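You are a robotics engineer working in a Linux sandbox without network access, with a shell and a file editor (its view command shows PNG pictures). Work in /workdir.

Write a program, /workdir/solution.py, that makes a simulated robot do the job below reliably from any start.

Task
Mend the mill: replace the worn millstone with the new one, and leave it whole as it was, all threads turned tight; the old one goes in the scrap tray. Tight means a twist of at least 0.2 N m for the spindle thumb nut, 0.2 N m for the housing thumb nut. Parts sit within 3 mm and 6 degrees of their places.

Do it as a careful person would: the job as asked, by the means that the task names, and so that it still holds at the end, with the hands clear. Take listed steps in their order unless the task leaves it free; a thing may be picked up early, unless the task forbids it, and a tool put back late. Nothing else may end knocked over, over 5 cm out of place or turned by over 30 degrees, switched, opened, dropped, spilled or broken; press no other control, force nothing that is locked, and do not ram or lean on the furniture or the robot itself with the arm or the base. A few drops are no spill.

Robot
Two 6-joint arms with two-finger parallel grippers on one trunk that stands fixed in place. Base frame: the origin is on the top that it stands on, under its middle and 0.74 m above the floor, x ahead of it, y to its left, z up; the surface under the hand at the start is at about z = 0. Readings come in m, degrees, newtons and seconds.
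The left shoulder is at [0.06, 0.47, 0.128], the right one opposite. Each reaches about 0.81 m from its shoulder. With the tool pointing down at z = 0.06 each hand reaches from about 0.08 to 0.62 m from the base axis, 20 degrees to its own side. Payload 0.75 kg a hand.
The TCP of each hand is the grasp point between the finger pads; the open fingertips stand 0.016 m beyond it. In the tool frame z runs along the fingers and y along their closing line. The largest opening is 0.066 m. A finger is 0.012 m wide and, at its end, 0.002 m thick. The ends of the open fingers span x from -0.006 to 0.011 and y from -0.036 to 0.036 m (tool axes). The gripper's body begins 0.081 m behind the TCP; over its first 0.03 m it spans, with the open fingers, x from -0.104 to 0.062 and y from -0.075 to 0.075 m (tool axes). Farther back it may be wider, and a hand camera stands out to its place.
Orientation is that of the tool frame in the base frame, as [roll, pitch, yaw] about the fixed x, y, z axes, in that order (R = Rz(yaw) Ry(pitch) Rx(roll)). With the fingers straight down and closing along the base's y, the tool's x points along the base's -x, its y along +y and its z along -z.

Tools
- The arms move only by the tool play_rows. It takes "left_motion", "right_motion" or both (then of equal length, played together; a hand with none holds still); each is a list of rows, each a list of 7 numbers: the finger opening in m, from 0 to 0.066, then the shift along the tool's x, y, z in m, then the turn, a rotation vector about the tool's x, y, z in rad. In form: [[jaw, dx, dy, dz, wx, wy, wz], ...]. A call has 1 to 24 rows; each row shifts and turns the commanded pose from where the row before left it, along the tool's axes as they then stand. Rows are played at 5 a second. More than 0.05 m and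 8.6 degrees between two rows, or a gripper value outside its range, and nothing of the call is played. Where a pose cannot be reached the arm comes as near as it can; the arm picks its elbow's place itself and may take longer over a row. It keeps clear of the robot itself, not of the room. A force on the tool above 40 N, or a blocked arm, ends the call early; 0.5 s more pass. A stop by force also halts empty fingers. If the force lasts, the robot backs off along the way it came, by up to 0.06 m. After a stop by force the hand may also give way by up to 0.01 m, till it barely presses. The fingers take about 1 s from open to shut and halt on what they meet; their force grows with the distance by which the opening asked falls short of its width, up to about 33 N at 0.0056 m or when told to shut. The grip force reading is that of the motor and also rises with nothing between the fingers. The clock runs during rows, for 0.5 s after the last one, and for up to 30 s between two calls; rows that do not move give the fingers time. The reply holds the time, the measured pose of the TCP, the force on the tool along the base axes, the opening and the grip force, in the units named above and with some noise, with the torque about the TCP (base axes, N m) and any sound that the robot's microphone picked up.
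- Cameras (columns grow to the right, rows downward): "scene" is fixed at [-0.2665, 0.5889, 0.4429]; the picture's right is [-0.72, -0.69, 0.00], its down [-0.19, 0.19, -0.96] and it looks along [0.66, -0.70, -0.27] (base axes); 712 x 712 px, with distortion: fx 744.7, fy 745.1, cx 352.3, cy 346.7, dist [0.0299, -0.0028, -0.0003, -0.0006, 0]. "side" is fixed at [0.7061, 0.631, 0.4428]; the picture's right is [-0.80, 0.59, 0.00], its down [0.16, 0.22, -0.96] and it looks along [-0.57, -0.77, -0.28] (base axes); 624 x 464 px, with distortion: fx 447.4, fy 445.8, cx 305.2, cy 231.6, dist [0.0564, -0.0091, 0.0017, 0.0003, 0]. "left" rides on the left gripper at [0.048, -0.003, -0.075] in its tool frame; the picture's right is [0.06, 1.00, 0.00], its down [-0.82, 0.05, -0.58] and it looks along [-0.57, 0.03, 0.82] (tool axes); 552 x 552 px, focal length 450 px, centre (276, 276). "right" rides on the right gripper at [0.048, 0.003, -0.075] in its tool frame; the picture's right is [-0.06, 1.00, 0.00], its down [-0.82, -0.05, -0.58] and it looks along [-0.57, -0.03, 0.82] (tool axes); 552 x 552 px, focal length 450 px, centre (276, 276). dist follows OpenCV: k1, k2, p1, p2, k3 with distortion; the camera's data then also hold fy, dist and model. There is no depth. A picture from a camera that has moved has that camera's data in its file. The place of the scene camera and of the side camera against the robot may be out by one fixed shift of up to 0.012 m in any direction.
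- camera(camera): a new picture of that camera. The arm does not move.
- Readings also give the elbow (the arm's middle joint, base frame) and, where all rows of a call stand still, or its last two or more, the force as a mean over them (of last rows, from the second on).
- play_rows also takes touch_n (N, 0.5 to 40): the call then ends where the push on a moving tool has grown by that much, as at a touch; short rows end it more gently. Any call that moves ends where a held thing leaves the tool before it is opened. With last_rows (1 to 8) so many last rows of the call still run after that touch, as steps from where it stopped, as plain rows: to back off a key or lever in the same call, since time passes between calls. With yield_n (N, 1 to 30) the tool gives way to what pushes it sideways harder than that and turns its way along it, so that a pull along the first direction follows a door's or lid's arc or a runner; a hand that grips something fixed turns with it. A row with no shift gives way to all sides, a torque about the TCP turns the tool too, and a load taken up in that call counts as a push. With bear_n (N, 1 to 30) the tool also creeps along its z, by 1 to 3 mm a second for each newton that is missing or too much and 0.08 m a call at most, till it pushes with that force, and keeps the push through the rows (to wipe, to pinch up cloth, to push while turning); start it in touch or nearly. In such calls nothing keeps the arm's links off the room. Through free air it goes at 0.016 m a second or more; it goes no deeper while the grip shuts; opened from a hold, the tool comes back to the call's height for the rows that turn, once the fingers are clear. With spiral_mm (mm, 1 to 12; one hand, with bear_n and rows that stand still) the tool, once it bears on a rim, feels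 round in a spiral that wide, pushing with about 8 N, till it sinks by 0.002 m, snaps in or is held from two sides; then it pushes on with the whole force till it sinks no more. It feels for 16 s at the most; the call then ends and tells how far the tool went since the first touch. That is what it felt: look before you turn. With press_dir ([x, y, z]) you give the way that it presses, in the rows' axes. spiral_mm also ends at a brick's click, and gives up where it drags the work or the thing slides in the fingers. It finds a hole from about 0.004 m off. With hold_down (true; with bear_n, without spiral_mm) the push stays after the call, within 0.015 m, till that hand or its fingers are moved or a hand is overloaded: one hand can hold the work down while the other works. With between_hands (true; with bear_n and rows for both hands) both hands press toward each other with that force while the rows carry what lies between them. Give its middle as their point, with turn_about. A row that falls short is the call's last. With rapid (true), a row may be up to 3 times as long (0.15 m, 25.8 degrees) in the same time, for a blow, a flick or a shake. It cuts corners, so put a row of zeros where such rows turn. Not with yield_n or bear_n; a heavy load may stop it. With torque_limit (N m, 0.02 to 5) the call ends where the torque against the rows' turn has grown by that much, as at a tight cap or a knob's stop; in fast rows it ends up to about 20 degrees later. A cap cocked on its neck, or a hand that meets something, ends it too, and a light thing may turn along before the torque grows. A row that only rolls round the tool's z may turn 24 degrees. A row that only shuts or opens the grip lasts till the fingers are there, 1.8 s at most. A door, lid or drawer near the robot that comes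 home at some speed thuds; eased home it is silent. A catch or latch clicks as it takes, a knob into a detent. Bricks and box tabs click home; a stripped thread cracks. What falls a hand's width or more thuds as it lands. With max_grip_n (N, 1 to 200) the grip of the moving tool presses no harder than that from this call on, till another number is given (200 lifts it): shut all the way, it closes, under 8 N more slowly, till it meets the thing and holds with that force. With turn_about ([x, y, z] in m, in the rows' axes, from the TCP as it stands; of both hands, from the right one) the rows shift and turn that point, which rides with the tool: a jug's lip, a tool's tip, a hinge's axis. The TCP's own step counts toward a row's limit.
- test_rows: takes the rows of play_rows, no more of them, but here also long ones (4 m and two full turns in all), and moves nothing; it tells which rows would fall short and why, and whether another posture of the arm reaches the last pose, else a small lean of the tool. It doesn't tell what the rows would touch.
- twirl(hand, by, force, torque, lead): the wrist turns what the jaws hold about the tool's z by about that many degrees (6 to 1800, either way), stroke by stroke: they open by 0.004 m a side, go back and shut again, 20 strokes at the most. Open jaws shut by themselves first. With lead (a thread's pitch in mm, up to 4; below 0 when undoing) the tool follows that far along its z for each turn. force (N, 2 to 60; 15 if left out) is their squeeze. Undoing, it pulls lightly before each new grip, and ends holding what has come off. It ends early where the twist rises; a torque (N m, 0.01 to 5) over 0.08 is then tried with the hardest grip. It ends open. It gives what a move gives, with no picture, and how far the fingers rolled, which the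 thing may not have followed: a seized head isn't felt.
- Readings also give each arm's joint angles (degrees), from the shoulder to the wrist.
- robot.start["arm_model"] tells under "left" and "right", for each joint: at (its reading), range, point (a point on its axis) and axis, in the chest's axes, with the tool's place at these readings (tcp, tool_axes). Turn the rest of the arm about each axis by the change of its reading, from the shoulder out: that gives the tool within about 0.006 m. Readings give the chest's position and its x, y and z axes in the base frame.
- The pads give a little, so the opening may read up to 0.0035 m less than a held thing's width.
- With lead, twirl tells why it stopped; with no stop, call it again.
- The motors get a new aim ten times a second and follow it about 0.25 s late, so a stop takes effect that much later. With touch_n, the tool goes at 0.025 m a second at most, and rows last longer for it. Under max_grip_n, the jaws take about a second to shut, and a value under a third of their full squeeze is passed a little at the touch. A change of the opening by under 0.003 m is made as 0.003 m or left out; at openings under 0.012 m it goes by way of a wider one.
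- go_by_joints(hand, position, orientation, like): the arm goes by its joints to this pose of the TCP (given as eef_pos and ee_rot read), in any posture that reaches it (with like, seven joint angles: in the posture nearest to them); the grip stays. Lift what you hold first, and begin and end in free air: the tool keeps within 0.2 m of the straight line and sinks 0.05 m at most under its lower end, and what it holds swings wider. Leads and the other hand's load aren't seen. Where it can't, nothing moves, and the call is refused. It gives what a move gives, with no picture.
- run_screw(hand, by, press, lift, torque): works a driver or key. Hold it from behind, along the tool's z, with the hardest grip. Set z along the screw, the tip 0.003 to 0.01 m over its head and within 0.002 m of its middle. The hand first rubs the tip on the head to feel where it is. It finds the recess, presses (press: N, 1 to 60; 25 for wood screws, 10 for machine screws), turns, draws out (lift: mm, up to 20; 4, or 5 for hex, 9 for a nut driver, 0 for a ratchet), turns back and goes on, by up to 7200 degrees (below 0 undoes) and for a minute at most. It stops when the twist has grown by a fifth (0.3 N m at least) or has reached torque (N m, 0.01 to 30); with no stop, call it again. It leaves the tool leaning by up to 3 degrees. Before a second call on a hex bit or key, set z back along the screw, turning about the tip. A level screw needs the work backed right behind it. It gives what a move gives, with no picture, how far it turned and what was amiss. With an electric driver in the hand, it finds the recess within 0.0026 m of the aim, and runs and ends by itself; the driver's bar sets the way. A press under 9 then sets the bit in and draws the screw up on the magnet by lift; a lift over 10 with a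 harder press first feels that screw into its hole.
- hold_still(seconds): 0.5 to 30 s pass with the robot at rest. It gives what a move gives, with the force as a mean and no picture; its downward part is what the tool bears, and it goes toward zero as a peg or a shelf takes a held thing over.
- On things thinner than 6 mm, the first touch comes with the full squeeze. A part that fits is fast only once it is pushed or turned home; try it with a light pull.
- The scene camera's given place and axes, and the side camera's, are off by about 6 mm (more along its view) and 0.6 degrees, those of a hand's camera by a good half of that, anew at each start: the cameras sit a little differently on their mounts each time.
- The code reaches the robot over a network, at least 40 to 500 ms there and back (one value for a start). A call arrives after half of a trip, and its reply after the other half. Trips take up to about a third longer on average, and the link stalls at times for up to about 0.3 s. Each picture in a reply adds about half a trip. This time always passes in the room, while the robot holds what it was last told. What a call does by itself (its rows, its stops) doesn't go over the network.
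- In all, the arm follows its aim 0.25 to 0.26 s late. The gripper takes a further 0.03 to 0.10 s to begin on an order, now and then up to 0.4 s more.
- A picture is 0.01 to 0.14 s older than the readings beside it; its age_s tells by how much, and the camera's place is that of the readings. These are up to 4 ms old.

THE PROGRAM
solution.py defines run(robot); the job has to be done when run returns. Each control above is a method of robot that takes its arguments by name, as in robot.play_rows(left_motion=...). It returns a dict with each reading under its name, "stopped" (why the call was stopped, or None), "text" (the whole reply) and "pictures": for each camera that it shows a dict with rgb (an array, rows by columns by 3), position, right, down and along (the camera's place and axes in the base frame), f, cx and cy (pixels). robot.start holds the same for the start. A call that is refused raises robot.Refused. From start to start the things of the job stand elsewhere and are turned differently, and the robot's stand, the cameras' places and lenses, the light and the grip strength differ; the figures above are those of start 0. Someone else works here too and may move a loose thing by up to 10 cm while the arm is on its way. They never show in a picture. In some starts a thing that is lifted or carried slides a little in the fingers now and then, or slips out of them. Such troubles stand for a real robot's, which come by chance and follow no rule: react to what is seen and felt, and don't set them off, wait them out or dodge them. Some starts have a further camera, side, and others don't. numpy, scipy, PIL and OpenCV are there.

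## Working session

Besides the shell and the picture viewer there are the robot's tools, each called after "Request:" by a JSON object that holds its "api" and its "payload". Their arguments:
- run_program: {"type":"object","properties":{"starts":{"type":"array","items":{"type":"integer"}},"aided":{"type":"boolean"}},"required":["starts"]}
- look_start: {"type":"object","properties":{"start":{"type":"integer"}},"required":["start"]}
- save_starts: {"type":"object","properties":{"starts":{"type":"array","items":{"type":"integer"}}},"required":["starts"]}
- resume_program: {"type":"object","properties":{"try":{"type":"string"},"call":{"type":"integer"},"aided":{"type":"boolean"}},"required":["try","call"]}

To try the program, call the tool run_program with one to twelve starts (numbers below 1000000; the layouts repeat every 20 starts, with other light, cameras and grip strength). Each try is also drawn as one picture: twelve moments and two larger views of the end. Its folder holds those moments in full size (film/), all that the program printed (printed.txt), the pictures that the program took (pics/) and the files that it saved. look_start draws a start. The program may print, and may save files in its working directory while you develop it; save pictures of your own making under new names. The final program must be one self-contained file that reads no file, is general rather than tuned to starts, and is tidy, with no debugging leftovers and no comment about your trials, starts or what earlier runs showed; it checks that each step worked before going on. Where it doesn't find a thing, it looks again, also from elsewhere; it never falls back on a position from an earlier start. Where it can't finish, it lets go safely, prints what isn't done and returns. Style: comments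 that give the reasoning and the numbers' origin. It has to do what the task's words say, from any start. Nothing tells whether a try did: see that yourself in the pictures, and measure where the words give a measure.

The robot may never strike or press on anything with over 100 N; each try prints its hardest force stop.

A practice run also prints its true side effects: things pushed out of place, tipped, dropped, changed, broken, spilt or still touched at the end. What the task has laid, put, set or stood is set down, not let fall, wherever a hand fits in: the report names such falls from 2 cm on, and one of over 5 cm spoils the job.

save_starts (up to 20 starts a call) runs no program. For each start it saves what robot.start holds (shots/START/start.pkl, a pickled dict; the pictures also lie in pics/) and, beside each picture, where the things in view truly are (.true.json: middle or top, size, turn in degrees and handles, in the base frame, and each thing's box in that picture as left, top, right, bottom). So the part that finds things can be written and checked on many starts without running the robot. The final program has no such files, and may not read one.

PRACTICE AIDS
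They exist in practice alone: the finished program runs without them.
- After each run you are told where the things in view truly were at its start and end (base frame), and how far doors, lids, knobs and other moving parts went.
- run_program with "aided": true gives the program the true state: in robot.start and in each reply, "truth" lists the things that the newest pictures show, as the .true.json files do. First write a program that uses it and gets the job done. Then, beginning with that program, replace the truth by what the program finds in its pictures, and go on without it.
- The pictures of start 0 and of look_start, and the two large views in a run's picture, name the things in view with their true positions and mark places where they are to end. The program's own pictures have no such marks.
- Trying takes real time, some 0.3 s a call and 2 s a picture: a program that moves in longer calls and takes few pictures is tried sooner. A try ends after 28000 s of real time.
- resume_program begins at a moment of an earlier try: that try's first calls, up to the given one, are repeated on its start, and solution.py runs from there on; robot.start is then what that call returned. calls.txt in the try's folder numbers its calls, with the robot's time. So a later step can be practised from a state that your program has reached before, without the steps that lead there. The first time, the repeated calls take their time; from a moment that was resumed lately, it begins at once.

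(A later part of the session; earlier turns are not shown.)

```bash
cd /workdir && cat src/c_shapes.py src/d_arm.py
```

```text
# ---------------------------------------------------------------- the things
# Sizes were measured from hand camera pictures. The mill's frame has its origin on
# the table under the spindle, y along the two studs and x away from the robot.

BOARD = 0.014       # top of the work board
DECK = 0.099        # top of the mill's body
STUD = 0.076        # from the spindle to each stud
TRAY_FLOOR = 0.004
OPEN = 0.066        # the fingers' widest


def ring(radius, z, y=0.):
    angles = np.arange(40) * np.pi / 20
    return np.c_[radius * np.cos(angles), y + radius * np.sin(angles), np.full(40, z)]


def lathe(*profile, y=0.):
    return np.vstack([ring(radius, z, y) for radius, z in profile])


def rod(radius, low, high, y=0.):
    return lathe((radius, low), (radius, high), y=y)


def block(low, high, radius=1e-4):
    """A box with rounded edges."""
    ways = np.array([w for w in np.ndindex(3, 3, 3) if max(w) == 2], float)
    ways *= radius / norm(ways, axis=1, keepdims=True)
    return np.vstack([np.where(side, high, low) + (ways - radius) * (2 * np.array(side) - 1)
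                      for side in np.ndindex(2, 2, 2)])


def fingers(opening, kind='screen'):
    """The two fingers in the tool frame; as a screen they are given a safety margin."""
    margin = 0.0012 if kind == 'screen' else 0.
    corners = ((0.0049, -margin, 0.016), (0.0049, 0.0015 + margin, 0.016),
               (0.0236, 0.0042 - margin, -0.045), (0.0158, 0.0317 + margin, -0.045))
    return [Piece(np.array([(0.0034 + x * (width + margin), side * (opening / 2 + y), z + margin)
                            for x in (1, -1) for width, y, z in corners]), 'black', kind)
            for side in (1, -1)]


def hand_points(opening):
    """Points on the underside of the gripper's body, its camera and its fingers, for keeping clear."""
    points = [grid(1, 1 / 8) * (0.083, 0.075, 0) + (-0.021, 0, -0.081),
              grid(1, 1) * (0.015, 0.025, 0) + (0.051, 0, -0.064)]
    for finger in fingers(opening, 'solid'):
        tips, roots = finger.points[[0, 1, 4, 5]], finger.points[[2, 3, 6, 7]]
        points += [tips + (roots - tips) * t for t in np.linspace(0, 1.5, 10)]
    return np.vstack(points)


def pin(radius, low, high, y=0.):
    return Piece(lathe((radius, low), (radius, high - 0.0015), (radius - 0.0008, high), y=y), 'steel')


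def wheel(colour, radius, bore, low, high):
    """A knob or a stone, its bore open at the top and at the very bottom of the thing."""
    return ([Piece(rod(radius, low, high), colour)] + [Piece(ring(radius, z), colour, 'face') for z in (low, high)]
            + [Piece(ring(bore, z), colour, 'hole') for z in (0, high)])


def bin_of(x, y, height, colour):
    """A floor and eight walls, 3 mm thick; the short ones stand for the rounded corners."""
    rim = np.array([(x, y - 0.006), (x - 0.006, y), (0.006 - x, y), (-x, y - 0.006)])
    rim = np.vstack([rim, -rim])
    plans = [(rim, TRAY_FLOOR)] + [(np.vstack([side, side * (1 - 0.003 / x, 1 - 0.003 / y)]), height)
                                   for side in np.stack([rim, np.roll(rim, 1, 0)], 1)]
    return [Piece(np.array([(*p, z) for p in plan for z in (0.0015, top)]), colour) for plan, top in plans]


PLANK = Piece(block((-0.14, -0.42, 0), (0.16, 0.42, BOARD)), 'wood', 'screen')
BODY = [Piece(block((-0.0545, -0.0995, 0.016), (0.0545, 0.0995, 0.099), 0.006), 'green'),
        Piece(block((-0.078, -0.014, 0.05), (-0.054, 0.014, 0.083)), 'steel', 'screen'),
        Piece(rod(0.0219, 0.099, 0.103), 'steel'), pin(0.00375, 0.103, 0.135),
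        pin(0.0029, 0.099, 0.119, STUD), pin(0.0029, 0.099, 0.119, -STUD)]
HOUSING = [Piece(np.vstack([rod(0.0399, 0, 0.006), rod(0.0134, 0, 0.006, STUD),
                            rod(0.0134, 0, 0.006, -STUD)]), 'grey'),
           Piece(rod(0.0362, 0.006, 0.036), 'grey'), Piece(rod(0.0252, 0.036, 0.062), 'grey'),
           Piece(ring(0.0179, 0.062), 'grey', 'hole'),
           Piece(ring(0.0039, 0.006, STUD), 'grey', 'hole'),
           Piece(ring(0.0039, 0.006, -STUD), 'grey', 'hole')]
# The funnel's rim is white on white, and its edges vanish in some light, so they count little.
FUNNEL = [Piece(rod(0.017, 0, 0.012), 'white'), Piece(rod(0.0252, 0.012, 0.0217), 'white'),
          Piece(lathe((0.0252, 0.0217), (0.0505, 0.0499), (0.0505, 0.072)), 'white'),
          Piece(ring(0.0505, 0.072), 'white', 'face', 0.3), Piece(ring(0.0465, 0.072), 'white', 'hole', 0.3),
          Piece(ring(0.0136, 0.022), 'white', 'throat')]
NUT = [Piece(rod(0.0076, 0, 0.0092), 'black')] + wheel('black', 0.01305, 0.0032, 0.0092, 0.020)
SPINDLE_NUT = [Piece(rod(0.0076, 0, 0.0068), 'brass')] + wheel('brass', 0.01305, 0.0041, 0.0068, 0.018)
WORN_STONE = wheel('worn', 0.028, 0.0044, 0, 0.020)
NEW_STONE = wheel('stone', 0.028, 0.0044, 0, 0.020)
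TRAY = bin_of(0.0493, 0.0595, 0.0265, 'red')


class Thing:
    """A part, with its origin in the middle of its underside.

    pose is in the mill's frame, or in the tool frame while an arm holds it, or None while it
    is not known. seat is its place in the mill. The fingers take it where it is width wide,
    with the TCP at hold, as [off its axis, up]. On its way in it meets its stud or rim at
    entry above the seat, and slides down to rest above the seat, where a thread begins."""

    def __init__(self, name, pieces, seat=None, width=0., hold=(0, 0), entry=0., rest=0.):
        self.name, self.pieces = name, pieces
        self.width, self.hold, self.entry, self.rest = width, hold, entry, rest
        self.opening = min(OPEN, width + 0.016)     # of the fingers, to take it or let it go
        self.seat = self.pose = None if seat is None else frame(seat)
        self.seated, self.holder, self.tight = seat is not None, None, True
        self.taken = None           # how it lay in the fingers when they shut
        self.last = np.eye(4)       # where it was when it got lost
        self.fallen = False
        self.points = np.vstack([p.points for p in pieces])
        self.radius = norm(self.points[:, :2], axis=1).max()
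        self.height = self.points[:, 2].max()
        self.middle = np.array([0, 0, self.height / 2])
        self.round = np.ptp(self.points[:, 1]) < 1.05 * np.ptp(self.points[:, 0])

    @property
    def place(self):
        """Its pose in the mill's frame, held or not."""
        return self.holder.pose @ self.pose if self.holder else self.pose

    @property
    def lying(self):
        return self.pose is not None and not self.seated and not self.holder

    def leave(self, pose):
        """Notes that it now stands by itself at pose, or with None, that it is lost."""
        if self.pose is not None:
            self.last = self.place
        if self.holder:
            self.holder.held = None
        self.pose, self.holder, self.seated = pose, None, False


class Trouble(Exception):
    """A step did not go as it should."""


# ---------------------------------------------------------------- an arm

JOINTS = [0, 1, 3, 4, 5, 6]     # of the seven readings, the third is no real joint
# Measured by stepping the joints to and fro: each stops this far short of its aim,
FRICTION = np.radians([0.22, 0.6, 0.43, 0.2, 0.25, 0.35])
# and the weight bends it by this much for each metre of lever.
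SOFTNESS = np.radians([0, 2.4, 1.5, 0, 1.5, 0])


class Chain:
    """Kinematics in the base frame, from the arm model of the start."""

    def __init__(self, start, hand):
        model, chest = start['arm_model'][hand], np.array(start['chest position'])
        self.zero = np.radians(model['at'])[JOINTS]
        self.limits = np.radians(model['range'])[JOINTS]
        self.points = np.array(model['point'])[JOINTS] + chest
        self.axes = np.array(model['axis'])[JOINTS]
        self.axes /= norm(self.axes, axis=1, keepdims=True)
        self.tool = frame(model['tcp'] + chest, Rotation.from_matrix(
            np.array(model['tool_axes']).T).as_matrix())

    def forward(self, q):
        """The tool's pose and its Jacobian."""
        G, axes, points = np.eye(4), [], []
        for axis, point, R in zip(self.axes, self.points, turn(self.axes * (q - self.zero)[:, None])):
            axes.append(G[:3, :3] @ axis)
            points.append(apply(G, point))
            G = G @ frame(point - R @ point, R)
        T = G @ self.tool
        return T, np.c_[np.cross(axes, T[:3, 3] - points), axes].T

    def inverse(self, T, q):
        for _ in range(40):
            U, J = self.forward(q)
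            error = gap(T, U)
            if np.abs(error).max() < 1e-5:
                break
            step = np.linalg.solve(J.T @ J + 1e-5 * np.eye(6), J.T @ error)
            q = q + step / max(1, 2 * np.abs(step).max())
            q[2] = max(q[2], 0.25)      # the elbow must not pass through its stretch
        return q


class Arm:
    """An arm, moved in the mill's frame.

    The true tool lies millimetres and degrees from the read one, mostly by a fixed offset in
    each joint. Every picture of the mill refines, in a Kalman filter, these offsets, the
    robot's place against the mill, and a small rest that holds only near the present pose."""

    REST = spread(0.0007, 0.2)
    OFFSETS = np.diag(np.radians([1.5, 1.5, 1.5, 2.5, 2, 2.5]) ** 2)
    # What is added to the doubt when a picture does not agree with the filter.
    SLACK = block_diag(OFFSETS / 6, spread((0.004, 0.004, 0.001), (0.15, 0.15, 1)), np.zeros((6, 6)))

    def __init__(self, robot, hand):
        self.robot, self.hand = robot, hand
        self.side = 1 if hand == 'left' else -1
        self.chain = Chain(robot.start, hand)
        self.wrist = np.sign(self.chain.axes[5] @ self.chain.tool[:3, 2])
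        self.note(robot.start)
        self.jaw, self.held = OPEN, None
        self.drag = np.zeros(6)                 # the way each joint last went, -1 to 1
        self.aim = self.q - self.droop(self.q)  # what the motors are believed to aim at
        self.base, self.state = np.eye(4), np.zeros(18)
        self.doubt = block_diag(self.OFFSETS, spread((0, 0, 0.002), (0.3, 0.3, 0)), self.REST)
        self.learnt_at, self.sees_mill = self.q, False
        # The camera's place in the tool frame as the pictures give it, until the fingers tell better.
        self.camera = self.mount = inv(self.read) @ self.camera_as_read(robot.start['pictures'][hand])
        self.camera_share = 0.6
        self.find_fingers(View(robot.start['pictures'][hand]))

    @staticmethod
    def camera_as_read(picture):
        axes = np.array([picture['right'], picture['down'], picture['along']]).T
        return frame(picture['position'], Rotation.from_matrix(axes).as_matrix())

    def note(self, reply):
        axes = Rotation.from_euler('xyz', reply[self.hand + '_ee_rot'], degrees=True).as_matrix()
        self.read = frame(reply[self.hand + '_eef_pos'], axes)
        self.q = self.chain.inverse(self.read, np.radians(reply[self.hand + '_joint angles'])[JOINTS])
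        self.opening = reply[self.hand + '_opening']
        self.reply = reply

    def placed(self, q, state):
        return nudge(state[6:12]) @ self.base @ self.chain.forward(q + state[:6])[0] @ nudge(state[12:])

    @property
    def pose(self):
        return self.placed(self.q, self.state)

    @property
    def stand(self):
        """The robot's base frame, as this arm has learnt it."""
        return nudge(self.state[6:12]) @ self.base

    @property
    def shoulder(self):
        return apply(self.stand, self.chain.points[1])

    def bearing(self, place):
        """The direction from the shoulder to a place: the yaw at which the wrist is not rolled."""
        way = np.subtract(place[:2], self.shoulder[:2])
        return np.arctan2(way[1], way[0])

    def joints_for(self, T, q):
        goal = inv(self.stand) @ T @ inv(nudge(self.state[12:]))
        return self.chain.inverse(goal, q + self.state[:6]) - self.state[:6]

    def reaches(self, T):
        """True if the pose is reached with the elbow still bent and the joints off their ends."""
        way = apply(inv(self.stand), T[:3, 3]) - self.chain.points[1]
        guess = np.radians([0, 20, 70, 0, 90, 0])
        guess[0] = self.chain.axes[0, 2] * np.arctan2(way[1], way[0])
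        q = self.joints_for(T, guess)
        low, high = self.chain.limits.T
        return (np.abs(gap(T, self.placed(q, self.state))).max() < 1e-3 and q[2] > np.radians(24)
                and (q > low + 0.04).all() and (q < high - 0.04).all())

    # ---- learning from pictures

    def unsettle(self, shift, angle):
        """Allows for the mill, which stands loose, to have slid by about this much."""
        self.doubt[6:12, 6:12] += spread((shift, shift, 0), (0, 0, angle))

    def rebase(self, move, shift, angle):
        """Moves the robot against the mill, by a move that is known to about this much."""
        self.base, self.state[6:12] = move @ self.stand, 0
        self.unsettle(shift, angle)

    def expect(self):
        """Where the mill should lie in the camera's frame."""
        self.unsettle(0.0002, 0.05)
        fade = np.exp(-norm((self.q - self.learnt_at) * (1, 1, 1, 1, 1, 0.3)) / 0.4)
        keep = np.r_[np.ones(12), np.full(6, fade)]
        self.state, self.doubt = self.state * keep, self.doubt * np.outer(keep, keep)
        self.doubt[12:, 12:] += self.REST * max(1 - fade ** 2, 0.05)
        self.learnt_at = self.q
        pose = self.pose
        self.effect = np.array([twist(pose @ inv(self.placed(self.q, self.state + step)))
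                                for step in 1e-5 * np.eye(18)]).T / 1e-5
        return inv(pose @ self.camera)

    def blur(self, doubt):
        """The covariance of the mill's expected pose, from that of the filter's state."""
        return self.effect @ doubt @ self.effect.T

    def learn(self, mill, doubt):
        """Takes in the mill's fitted pose and covariance, which already include the prior."""
        prior = self.blur(self.doubt)
        gain = self.doubt @ self.effect.T @ np.linalg.inv(prior)
        for _ in range(3):
            self.state = self.state + gain @ twist(self.pose @ self.camera @ mill)
        self.doubt = self.doubt - gain @ (prior - doubt) @ gain.T

    def find_fingers(self, view):
        """Finds how the camera sits on its mount from where the open fingers appear. It is out most along
        its view, and the fingers' long edges fit fairly well at wrong depths too, so all are tried."""
        shape, prior = fingers(self.opening, 'solid'), inv(self.mount)
        starts = [view.scan(shape, frame((0, 0, depth)) @ prior, (), grid(0.01, 0.0005))[0]
                  for depth in np.linspace(-0.018, 0.018, 19)]
        T, _, share, _ = max((view.fit(shape, start, spread(0.004, 0.35), prior=prior, reaches=(12, 8, 4, 3))
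                              for start in starts), key=lambda fit: fit[2])
        if share > self.camera_share:
            self.camera, self.camera_share = inv(T), share

    # ---- moving

    def droop(self, q):
        return -SOFTNESS * self.chain.forward(q)[1][2]

    def play(self, rows, **options):
        """Plays rows of six numbers with the present grip. Returns why they stopped, if they did."""
        for k in range(0, len(rows), 24):
            motion = [[float(self.jaw)] + [float(x) for x in row] for row in rows[k:k + 24]]
            self.note(self.robot.play_rows(**{self.hand + '_motion': motion}, **options))
            if self.reply['stopped']:
                # A stop makes the measured pose the commanded one.
                self.drag, self.aim = np.zeros(6), self.q - self.droop(self.q)
                break
        stopped, thing = self.reply['stopped'] or '', self.held
        if thing and ('left the tool' in stopped or self.opening < thing.width - 0.008):
            thing.leave(None)
            thing.fallen = True
            raise Trouble(f'the {thing.name} slipped out of the fingers')
        return stopped

    def go(self, *goals, step=0.03, loaded=False, **options):
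        """Moves along straight lines through the goals, slowing down at each. Each joint is
        aimed ahead by its friction and droop. Unless the tool bears on something, the error
        that is left corrects the belief about the aim, so a second call comes nearer."""
        rows, q, here = [], self.q, self.pose
        aimed = self.chain.forward(self.aim)[0]
        for goal in goals:
            way = gap(goal, here)
            length = max(norm(way[:3]) / step, norm(way[3:]) / 0.11, 1e-6)
            marks = np.linspace(0, 1, int(np.ceil(length)) + 1)[1:]
            for mark in np.r_[marks[:-1], 1 - np.array([0.4, 0.12, 0]) / len(marks)]:
                before, q = q, self.joints_for(moved(here, mark * way), q)
                self.drag = np.clip(self.drag + (q - before) / np.radians(0.08), -1, 1)
                self.aim = q - self.droop(q) + FRICTION * self.drag
                before, aimed = aimed, self.chain.forward(self.aim)[0]
                row = twist(inv(before) @ aimed)
                parts = int(max(norm(row[:3]) / 0.048, norm(row[3:]) / 0.145)) + 1
                rows += [row / parts] * parts
            here = goal
        stopped = self.play(rows, **options)
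        if not stopped and not loaded:
            self.aim = self.aim + 0.5 * (self.q - q)
        return stopped

    def grip(self, opening):
        self.jaw = opening
        self.play([np.zeros(6)])
        return self.opening

    @property
    def rolled(self):
        """The wrist's roll in degrees, clockwise as seen from above."""
        return np.degrees(self.wrist * self.q[5])

    def torque(self):
        """The wrist's clockwise twist at rest, its own friction included."""
        self.play([np.zeros(6)] * 2)
        return -self.read[:3, 2] @ self.reply[self.hand + '_moment']

    def roll(self, to, jaw=None, step=23.9, **options):
        """Sets the jaws, then turns the last joint alone to an angle in degrees."""
        angle = np.radians(to) - self.wrist * self.aim[5]
        count = int(abs(angle) / np.radians(step)) + 1
        rows = [(0, 0, 0, 0, 0, angle / count)] * count
        if jaw is not None:
            self.jaw, rows = jaw, [np.zeros(6)] + rows
        self.aim[5] += self.wrist * angle
        self.drag[5] = np.sign(self.wrist * angle)
        return self.play(rows, **options)
```

```bash
cd /workdir && cat src/e_bench.py
```

```text
# ---------------------------------------------------------------- what is where

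SKY = frame((0, 0, 1000), np.diag([1., -1, -1]))    # a camera so high that it looks straight down everywhere
# How a thing may come to lie, as tilts in rad: on an edge, on its flank or side, or on its head.
TILTS = (0.2, 0.45, 1., 1.57, 2.15, np.pi)


class Bench:
    """Both arms and all that is known about the things, in the mill's frame."""

    def __init__(self, robot):
        self.robot = robot
        self.arms = Arm(robot, 'left'), Arm(robot, 'right')
        # Each hold leaves the fingertips 4 to 6 mm over what the part stands on, or, on
        # the housing's neck and the funnel's rim, as deep as their shape allows.
        self.funnel = Thing('funnel', FUNNEL, (0, 0, 0.149), 0.004, (0.0485, 0.071), 0.012)
        self.nuts = [Thing(name + ' housing nut', NUT, (0, y, 0.105), 0.0263, (0, 0.022), 0.014, 0.006)
                     for name, y in (('left', STUD), ('right', -STUD))]
        self.housing = Thing('housing', HOUSING, (0, 0, DECK), 0.0504, (0, 0.058), 0.020)
        self.spindle_nut = Thing('spindle nut', SPINDLE_NUT, (0, 0, 0.123), 0.0263, (0, 0.021),
                                 0.012, 0.0075)
        self.worn, self.new = (Thing(name, pieces, (0, 0, 0.103), 0.056, (0, 0.020), 0.032)
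                               for name, pieces in (('worn stone', WORN_STONE), ('new stone', NEW_STONE)))
        self.new.leave(None)
        self.tray = Thing('scrap tray', TRAY)
        self.things = [self.funnel, *self.nuts, self.housing, self.spindle_nut, self.worn,
                       self.new, self.tray]
        self.board = np.eye(4)      # the work board's pose: the mill's own as it was first found

    def other(self, arm):
        return self.arms[arm is self.arms[0]]

    def nearest(self, place):
        """The arms, the one nearer to a place first."""
        return sorted(self.arms, key=lambda arm: norm(arm.shoulder - place))

    def mill(self, without=None):
        """The pieces of the mill's body and of all that sits in it."""
        return BODY + [Piece(apply(t.pose, p.points), p.colour, p.kind, p.weight)
                       for t in self.things if t.seated and t is not without for p in t.pieces]

    def solids(self, without=None):
        """The board and all that stands by itself, as (piece, pose) pairs."""
        pairs = [(PLANK, self.board)] + [(p, np.eye(4)) for p in BODY]
        pairs += [(p, t.pose) for t in self.things if (t.lying or t.seated) and t is not without for p in t.pieces]
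        return [(p, T) for p, T in pairs if p.planes is not None]

    def around(self, view, without=None, mill=True):
        """What may hide a thing in a view, as (piece, pose in the camera's frame) pairs."""
        return view.fingers + [(p, view.world) for p in BODY if mill] + [
            (p, view.world @ t.place) for t in self.things
            if t is not without and (t.lying or t.holder or (mill and t.seated)) for p in t.pieces]

    def level(self, points, without=None):
        """The height of what lies topmost at each of these places."""
        rays = apply(SKY, points * (1, 1, 0)) / SKY[2, 3]
        return np.max([SKY[2, 3] - p.depth(SKY @ T, rays) for p, T in self.solids(without)], 0).clip(0)

    def clearance(self, points, without=None):
        """How near these points come to the table or to anything on it."""
        return min(points[:, 2].min(), *(p.distance(apply(inv(T), points)).min() for p, T in self.solids(without)))

    # ---- seeing the mill and what is held

    def picture(self, arm):
        view = View(self.robot.camera(camera=arm.hand)['pictures'][arm.hand])
        if arm.camera_share < 0.92 and arm.opening > 0.06 and not arm.held:
            arm.find_fingers(view)
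        view.fingers = [(p, inv(arm.camera)) for p in fingers(arm.opening)]
        view.world = inv(arm.pose @ arm.camera)
        return view

    def look(self, arm, without=None):
        """Takes a picture, and corrects by it the held thing's pose and the arm's own."""
        view, thing = self.picture(arm), arm.held
        # The funnel's wall is too thin for the opening alone to tell whether it is still held.
        if thing and self.sight_held(arm, view) < 0.25 and arm.opening < 0.001:
            thing.leave(None)
            raise Trouble(f'the {thing.name} is not in the fingers')
        view.mill = self.sight_mill(arm, view, without)
        view.world = inv(arm.pose @ arm.camera)
        return view

    def sight_mill(self, arm, view, without=None):
        """Fits the mill in a picture and lets the arm learn from it. False if it is not seen."""
        prior = arm.expect()
        pieces, others = self.mill(without), self.around(view, mill=False)
        if without:
            others += [(p, prior @ without.pose) for p in without.pieces]
        doubt = arm.blur(arm.doubt)
        T, after, share, count = view.fit(pieces, prior, doubt, others, prior, (18, 12, 8, 4, 3))
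        surprise = twist(inv(prior) @ T)
        odd = surprise @ np.linalg.solve(doubt, surprise) > 25
        # Parts that were put back sit off their seats by their play, so fewer edges agree then.
        refitted = any(t.seated and t.taken is not None for t in self.things)
        if odd or share < (0.52 if refitted else 0.75):
            # The mill may have slid, or the arm have learnt amiss. A fit with a looser prior
            # is believed if it rests on many edges, or on nearly all in view, and is clearly the better.
            doubt = arm.blur(arm.doubt + arm.SLACK)
            starts = T, view.scan(pieces, prior, others, grid(0.02, 0.0015))[0]
            loose = max((view.fit(pieces, start, doubt, others, prior, (24, 18, 12, 8, 4, 3))
                         for start in starts), key=lambda fit: fit[2])
            if loose[2] > max(0 if odd else share + 0.06, 0.5) and loose[3] > (45 if loose[2] > 0.9 else 120):
                arm.doubt = arm.doubt + arm.SLACK
                (T, after, share, count), odd = loose, False
        seen = share > 0.5 and count > 30 and not odd
        if seen:
            arm.learn(T, after)
        return seen

    def search_mill(self, arm, view):
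        """Finds the mill with no idea of its place: tries every turn of it on each large
        green patch. Moves the arm's frame onto it and returns that move, or None."""
        camera = inv(view.world)
        green = cv2.morphologyEx((view.shades[..., 1] < -0.12).astype(np.uint8),
                                 cv2.MORPH_OPEN, np.ones((5, 5)))
        _, _, stats, middles = cv2.connectedComponentsWithStats(green)
        pieces, tries = self.mill(), []
        for k in 1 + np.argsort(-stats[1:, cv2.CC_STAT_AREA])[:3]:
            ray = camera[:3, :3] @ view.rays(middles[k])
            place = camera[:3, 3] + ray * (0.075 - camera[2, 3]) / min(ray[2], -1e-3)
            if stats[k, cv2.CC_STAT_AREA] > 1500 and norm(place - arm.shoulder) < 0.9:
                tries += [view.scan(pieces, view.world @ frame((*place[:2], 0)) @ spin(yaw), view.fingers,
                                    grid(0.08, 0.004, view.world), blur=5)
                          for yaw in np.radians(np.arange(-90, 90, 6))]
        fits = [view.fit(pieces, T, spread(0.03, 6), view.fingers, reaches=(24, 16, 12, 8, 4, 3))
                for T, _ in sorted(tries, key=lambda t: -t[1])[:5]]
        fits = [f for f in fits if f[2] > 0.58 and f[3] > 120]
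        if not fits:
            return None
        T = max(fits, key=lambda f: f[2])[0]
        if abs(heading(camera @ T)) > np.pi / 2:    # it looks the same when turned half round
            T = T @ spin(np.pi)
        move = inv(frame((*(camera @ T)[:2, 3], 0)) @ spin(heading(camera @ T)))
        arm.rebase(move, 0.05, 10)
        prior = arm.expect()
        arm.learn(*view.fit(pieces, T, arm.blur(arm.doubt), view.fingers, prior, (4, 3))[:2])
        arm.doubt = arm.doubt + arm.SLACK       # a view from this far can be a degree out
        return move

    def sight_held(self, arm, view):
        """Finds how the thing lies in the fingers. It is expected as it was taken; if it is not
        there it has slid, which it can only do along the pads or round their closing line."""
        thing, tool = arm.held, inv(arm.camera)
        others = self.around(view, thing)
        loose = (0.003, 4) if thing.hold[0] else (0.0012, 1.5)
        fit = view.fit(thing.pieces, tool @ thing.taken, carried(spread(*loose), thing.taken),
                       others, reaches=(16, 8, 4, 3))
        if fit[2] < 0.6:
            along = grid(0.012, 0.001, tool[:3, [0, 2]])
            starts = [view.scan(thing.pieces, tool @ frame(axes=turn((0, angle, 0))) @ thing.taken,
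                                others, along) for angle in np.radians(np.arange(-32, 33, 8))]
            doubt = carried(spread((0.005, 0.001, 0.005), (3, 8, 3)), thing.taken)
            other = max((view.fit(thing.pieces, T, doubt, others, reaches=(16, 8, 4, 3))
                         for T, _ in sorted(starts, key=lambda s: -s[1])[:3]), key=lambda f: f[2])
            if other[2] > max(fit[2] + 0.12, 0.45):
                fit, thing.taken = other, arm.camera @ other[0]
        if fit[2] > 0.35:
            thing.pose = arm.camera @ fit[0]
        return fit[2]

    # ---- seeing the things that lie about

    def grounded(self, view, thing, pose):
        """Slides a pose along the line of sight till the thing rests on what is under it."""
        points = apply(pose, thing.points)
        low = points[points[:, 2] < points[:, 2].min() + 0.002]
        ray = apply(pose, thing.middle) - inv(view.world)[:3, 3]
        return frame(ray / ray[2] * (np.median(self.level(low[::4], thing)) - low[:, 2].min())) @ pose

    def postures(self, view, thing, pose):
        """The thing at this place, tipped every way. Only a nut can be set right from its head."""
        pose = frame(apply(pose, thing.middle) - thing.middle) @ spin(heading(pose))
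        yield self.grounded(view, thing, pose)
        for angle in TILTS if thing.rest else TILTS[:4]:
            for way in np.linspace(0, 2 * np.pi, 1 + int(12 * np.sin(angle) ** 0.5), endpoint=False):
                tipped = frame(thing.middle, turn((angle * np.cos(way), angle * np.sin(way), 0)))
                yield self.grounded(view, thing, pose @ tipped @ frame(-thing.middle))

    def sight(self, view, thing, guess, reach=0.012):
        """Looks for a thing within reach of a guess, and if it fits badly there, in other postures
        too. Returns its pose and the share of its outline that was found."""
        others, shifts = self.around(view, thing), grid(reach, reach / 12, view.world)
        twirl = 0.1 if thing.round else 8
        flat, free = spread((0.005, 0.005, 0.001), (0.5, 0.5, twirl)), spread(0.005, (8, 8, twirl))

        def fitted(T, doubt):
            T, _, share, count = view.fit(thing.pieces, T, doubt, others)
            return inv(view.world) @ T, share * (count > 20)

        start = view.scan(thing.pieces, view.world @ guess, others, shifts)[0]
        pose, share = fitted(start, flat if tilt(guess) < 0.01 else free)
        if share < 0.8 and thing is not self.tray:
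            starts = [view.scan(thing.pieces, view.world @ T, others, shifts)
                      for T in self.postures(view, thing, guess)]
            starts = [starts[0], (start, 0)] + sorted(starts[1:], key=lambda s: -s[1])[:4]
            other = max((fitted(T, free) for T, _ in starts), key=lambda f: f[1])
            if other[1] > max(share + 0.1, 0.6):
                pose, share = other
        return upright(pose) if tilt(pose) < np.radians(3) else pose, share

    def shown(self, view, thing, pose):
        """The share of a thing's outline that a view would show."""
        T = view.world @ pose
        free, whole = (len(view.edges(thing.pieces, T, o)[0]) for o in (self.around(view, thing), ()))
        return free / max(whole, 1) * view.inside(view.pixels(apply(T, thing.points))).mean()

    def plausible(self, view, thing, pose):
        """A find has to be mostly in view, and must neither hover nor lie within something else."""
        if self.shown(view, thing, pose) < 0.6:
            return False
        if thing is self.tray:
            return view.red(view.world @ pose, 0.043) > 0.35
        points = apply(pose, thing.points)
        core = (points + apply(pose, thing.middle)) / 2
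        return self.clearance(core, thing) > -0.002 and self.clearance(points, thing) < 0.008

    def search(self, view, thing):
        """Poses that a thing may have in a view, the likeliest first. Its upright outline is tried all
        over the bench and the mill's top; blurred, that fits a tipped thing fairly well too."""
        tiles = np.vstack([apply(self.board, [t + (0, 0, BOARD) for t in grid(0.5, 0.05) if abs(t[0]) < 0.26]),
                           [(x, y, DECK) for x in (-0.025, 0.025) for y in (-0.075, -0.025, 0.025, 0.075)]])
        tiles = tiles[view.inside(view.pixels(apply(view.world, tiles)), -20)]
        if thing is self.tray:
            tiles = [tile for tile in tiles if view.red(view.world @ frame(tile), 0.035) > 0.3]
        turns = [0] if thing.round else np.radians(np.arange(-90, 90, 12))
        shifts, blur = grid(0.026, 0.002, view.world), round(np.clip(100 * thing.radius, 2, 4))
        tries = [view.scan(thing.pieces, view.world @ frame(tile) @ spin(heading(thing.last) + angle),
                           view.fingers, shifts, blur) for tile in tiles for angle in turns]
        guesses = []
        for T, _ in sorted(tries, key=lambda t: -t[1])[:40]:
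            pose = self.grounded(view, thing, inv(view.world) @ T)
            if all(norm(gap(pose, g) / (1, 1, 1, 1, 1, 20)) > 0.012 for g in guesses) and len(guesses) < 8:
                if self.shown(view, thing, pose) > 0.5:
                    guesses.append(pose)
        finds = sorted((self.sight(view, thing, guess) for guess in guesses), key=lambda f: -f[1])
        return [pose for pose, share in finds if share > 0.62 and self.plausible(view, thing, pose)]

    def spot(self, view, thing):
        """Searches a view for a lost thing. A find counts once a nearer view from another side bears it out."""
        for guess in self.search(view, thing)[:3]:
            place = apply(guess, thing.middle)
            arm = self.nearest(place)[0]
            near = self.overlook(arm, place, 0.35 * arm.side, 0.12 + thing.radius)
            pose, share = self.sight(near, thing, guess, 0.02)
            if share > 0.62 and self.plausible(near, thing, pose):
                return thing.leave(pose)

    def overlook(self, arm, place, angle=0., height=0.26, leans=(0, 0.2, -0.25, 0.4, -0.5, 0.6)):
        """Looks at a place from this height, or from over everything, so that it shows in
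        the upper half of the picture, which the fingers leave free."""
        arm.jaw = OPEN
        for level, lean in itertools.product((height, 0.21, 0.26), leans):
            tool = downward((0, 0, max(level, height)), arm.bearing(place) + angle, lean)
            camera = tool @ arm.camera
            ray = camera[:3, :3] @ (0, -0.25, 1)
            tool[:3, 3] += place - camera[:3, 3] - ray * (place[2] - camera[2, 3]) / ray[2]
            if arm.reaches(tool) and self.clearance(apply(tool, hand_points(OPEN))) > 0.02:
                self.travel(arm, tool)
                break
        return self.look(arm)

    def find(self, thing):
        """Looks for a lost thing, first where it last was, then farther and farther from there."""
        last = np.r_[thing.last[:2, 3], BOARD]
        places = apply(self.board, [(x, y, BOARD) for x in (-0.18, -0.06, 0.06, 0.18)
                                    for y in np.linspace(-0.42, 0.42, 7)])
        views = [(place, angle) for angle in (0, 0.9) for place in [last, *places]]
        for place, angle in sorted(views, key=lambda v: norm(v[0] - last) + 0.1 * v[1]):
            if thing.pose is None:
                arm = self.nearest(place)[0]
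                self.spot(self.overlook(arm, place, angle * arm.side), thing)
        if thing.pose is None:
            raise Trouble(f'the {thing.name} cannot be found')

    def locate(self, arm):
        """Lets an arm find the mill, from one place after another over the middle of the bench."""
        for x, y, angle in ((0.24, 0.2, 0), (0.2, 0.1, 0), (0.2, 0.25, -0.6), (0.3, 0.3, -0.3),
                            (0.22, 0.38, 0.6), (0.15, 0.25, 0)):
            place = apply(arm.stand, (x, y * arm.side, 0.33))
            self.travel(arm, downward(place, arm.bearing(place) + angle * arm.side))
            move = self.search_mill(arm, self.picture(arm))
            if move is not None:
                return move
        raise Trouble('the mill cannot be found')

    def follow(self, move, arm):
        """The mill has been moved, so all else now lies otherwise against it."""
        arm.rebase(move, 0.003, 1)
        self.board = move @ self.board
        for thing in self.things:
            thing.last = move @ thing.last
            if thing.lying:
                thing.pose = move @ thing.pose

    def survey(self):
        """Has each arm learn where the mill is, and checks on the things on its side."""
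        for arm in self.arms:
            if not (arm.sees_mill and self.overlook(arm, (0, 0, DECK), leans=(0.4, 0.2)).mill):
                move = self.locate(arm)
                if arm.sees_mill:
                    self.follow(move, self.other(arm))
                arm.sees_mill = True
                self.overlook(arm, (0, 0, DECK), leans=(0.4, 0.2))
        for arm, (x, y) in itertools.product(self.arms, ((-0.08, 0.19), (0.06, 0.28))):
            view = self.overlook(arm, apply(self.board, (x, y * arm.side, BOARD)))
            for thing in self.things:
                if thing.lying and self.shown(view, thing, thing.pose) > 0.9:
                    if self.sight(view, thing, thing.pose)[1] < 0.45:
                        thing.leave(None)
                if thing.pose is None:
                    self.spot(view, thing)
        for thing in self.things:
            self.find(thing)

    # ---- keeping clear

    def travel(self, arm, goal, alone=True):
        """Goes up, across and down, no higher than it takes to clear everything by 18 mm.
        The other arm first makes room."""
        if alone:
            self.retire(self.other(arm))
        points = hand_points(max(arm.opening, arm.jaw))
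        if arm.held:
            points = np.vstack([points, apply(arm.held.pose, arm.held.points[::3])])
        here = arm.pose
        for height in min(here[2, 3], goal[2, 3]) + np.arange(0, 0.3, 0.01):
            begin, end = (raised(T, max(height - T[2, 3], 0)) for T in (here, goal))
            way = gap(end, begin)
            marks = np.linspace(0, 1, int(norm(way[:3]) / 0.02 + norm(way[3:]) / 0.3) + 2)
            if height > 0.315 or all(self.clearance(apply(moved(begin, t * way), points)) > 0.018
                                     for t in marks):
                break
        corners = [T for T, U in ((begin, here), (end, goal)) if T[2, 3] > U[2, 3] + 0.002]
        if arm.go(*corners, goal):
            raise Trouble(f'the {arm.hand} arm met something on its way')

    def retire(self, arm):
        """Takes an arm out of the other's way, to its own side."""
        place = apply(arm.stand, (0.29, 0.44 * arm.side, 0.26))
        if norm((arm.pose[:3, 3] - place)[:2]) > 0.05 or arm.pose[2, 3] < 0.2:
            place[2] = np.clip(arm.pose[2, 3], 0.22, 0.33)
            self.travel(arm, downward(place, arm.bearing(place)), alone=False)
```

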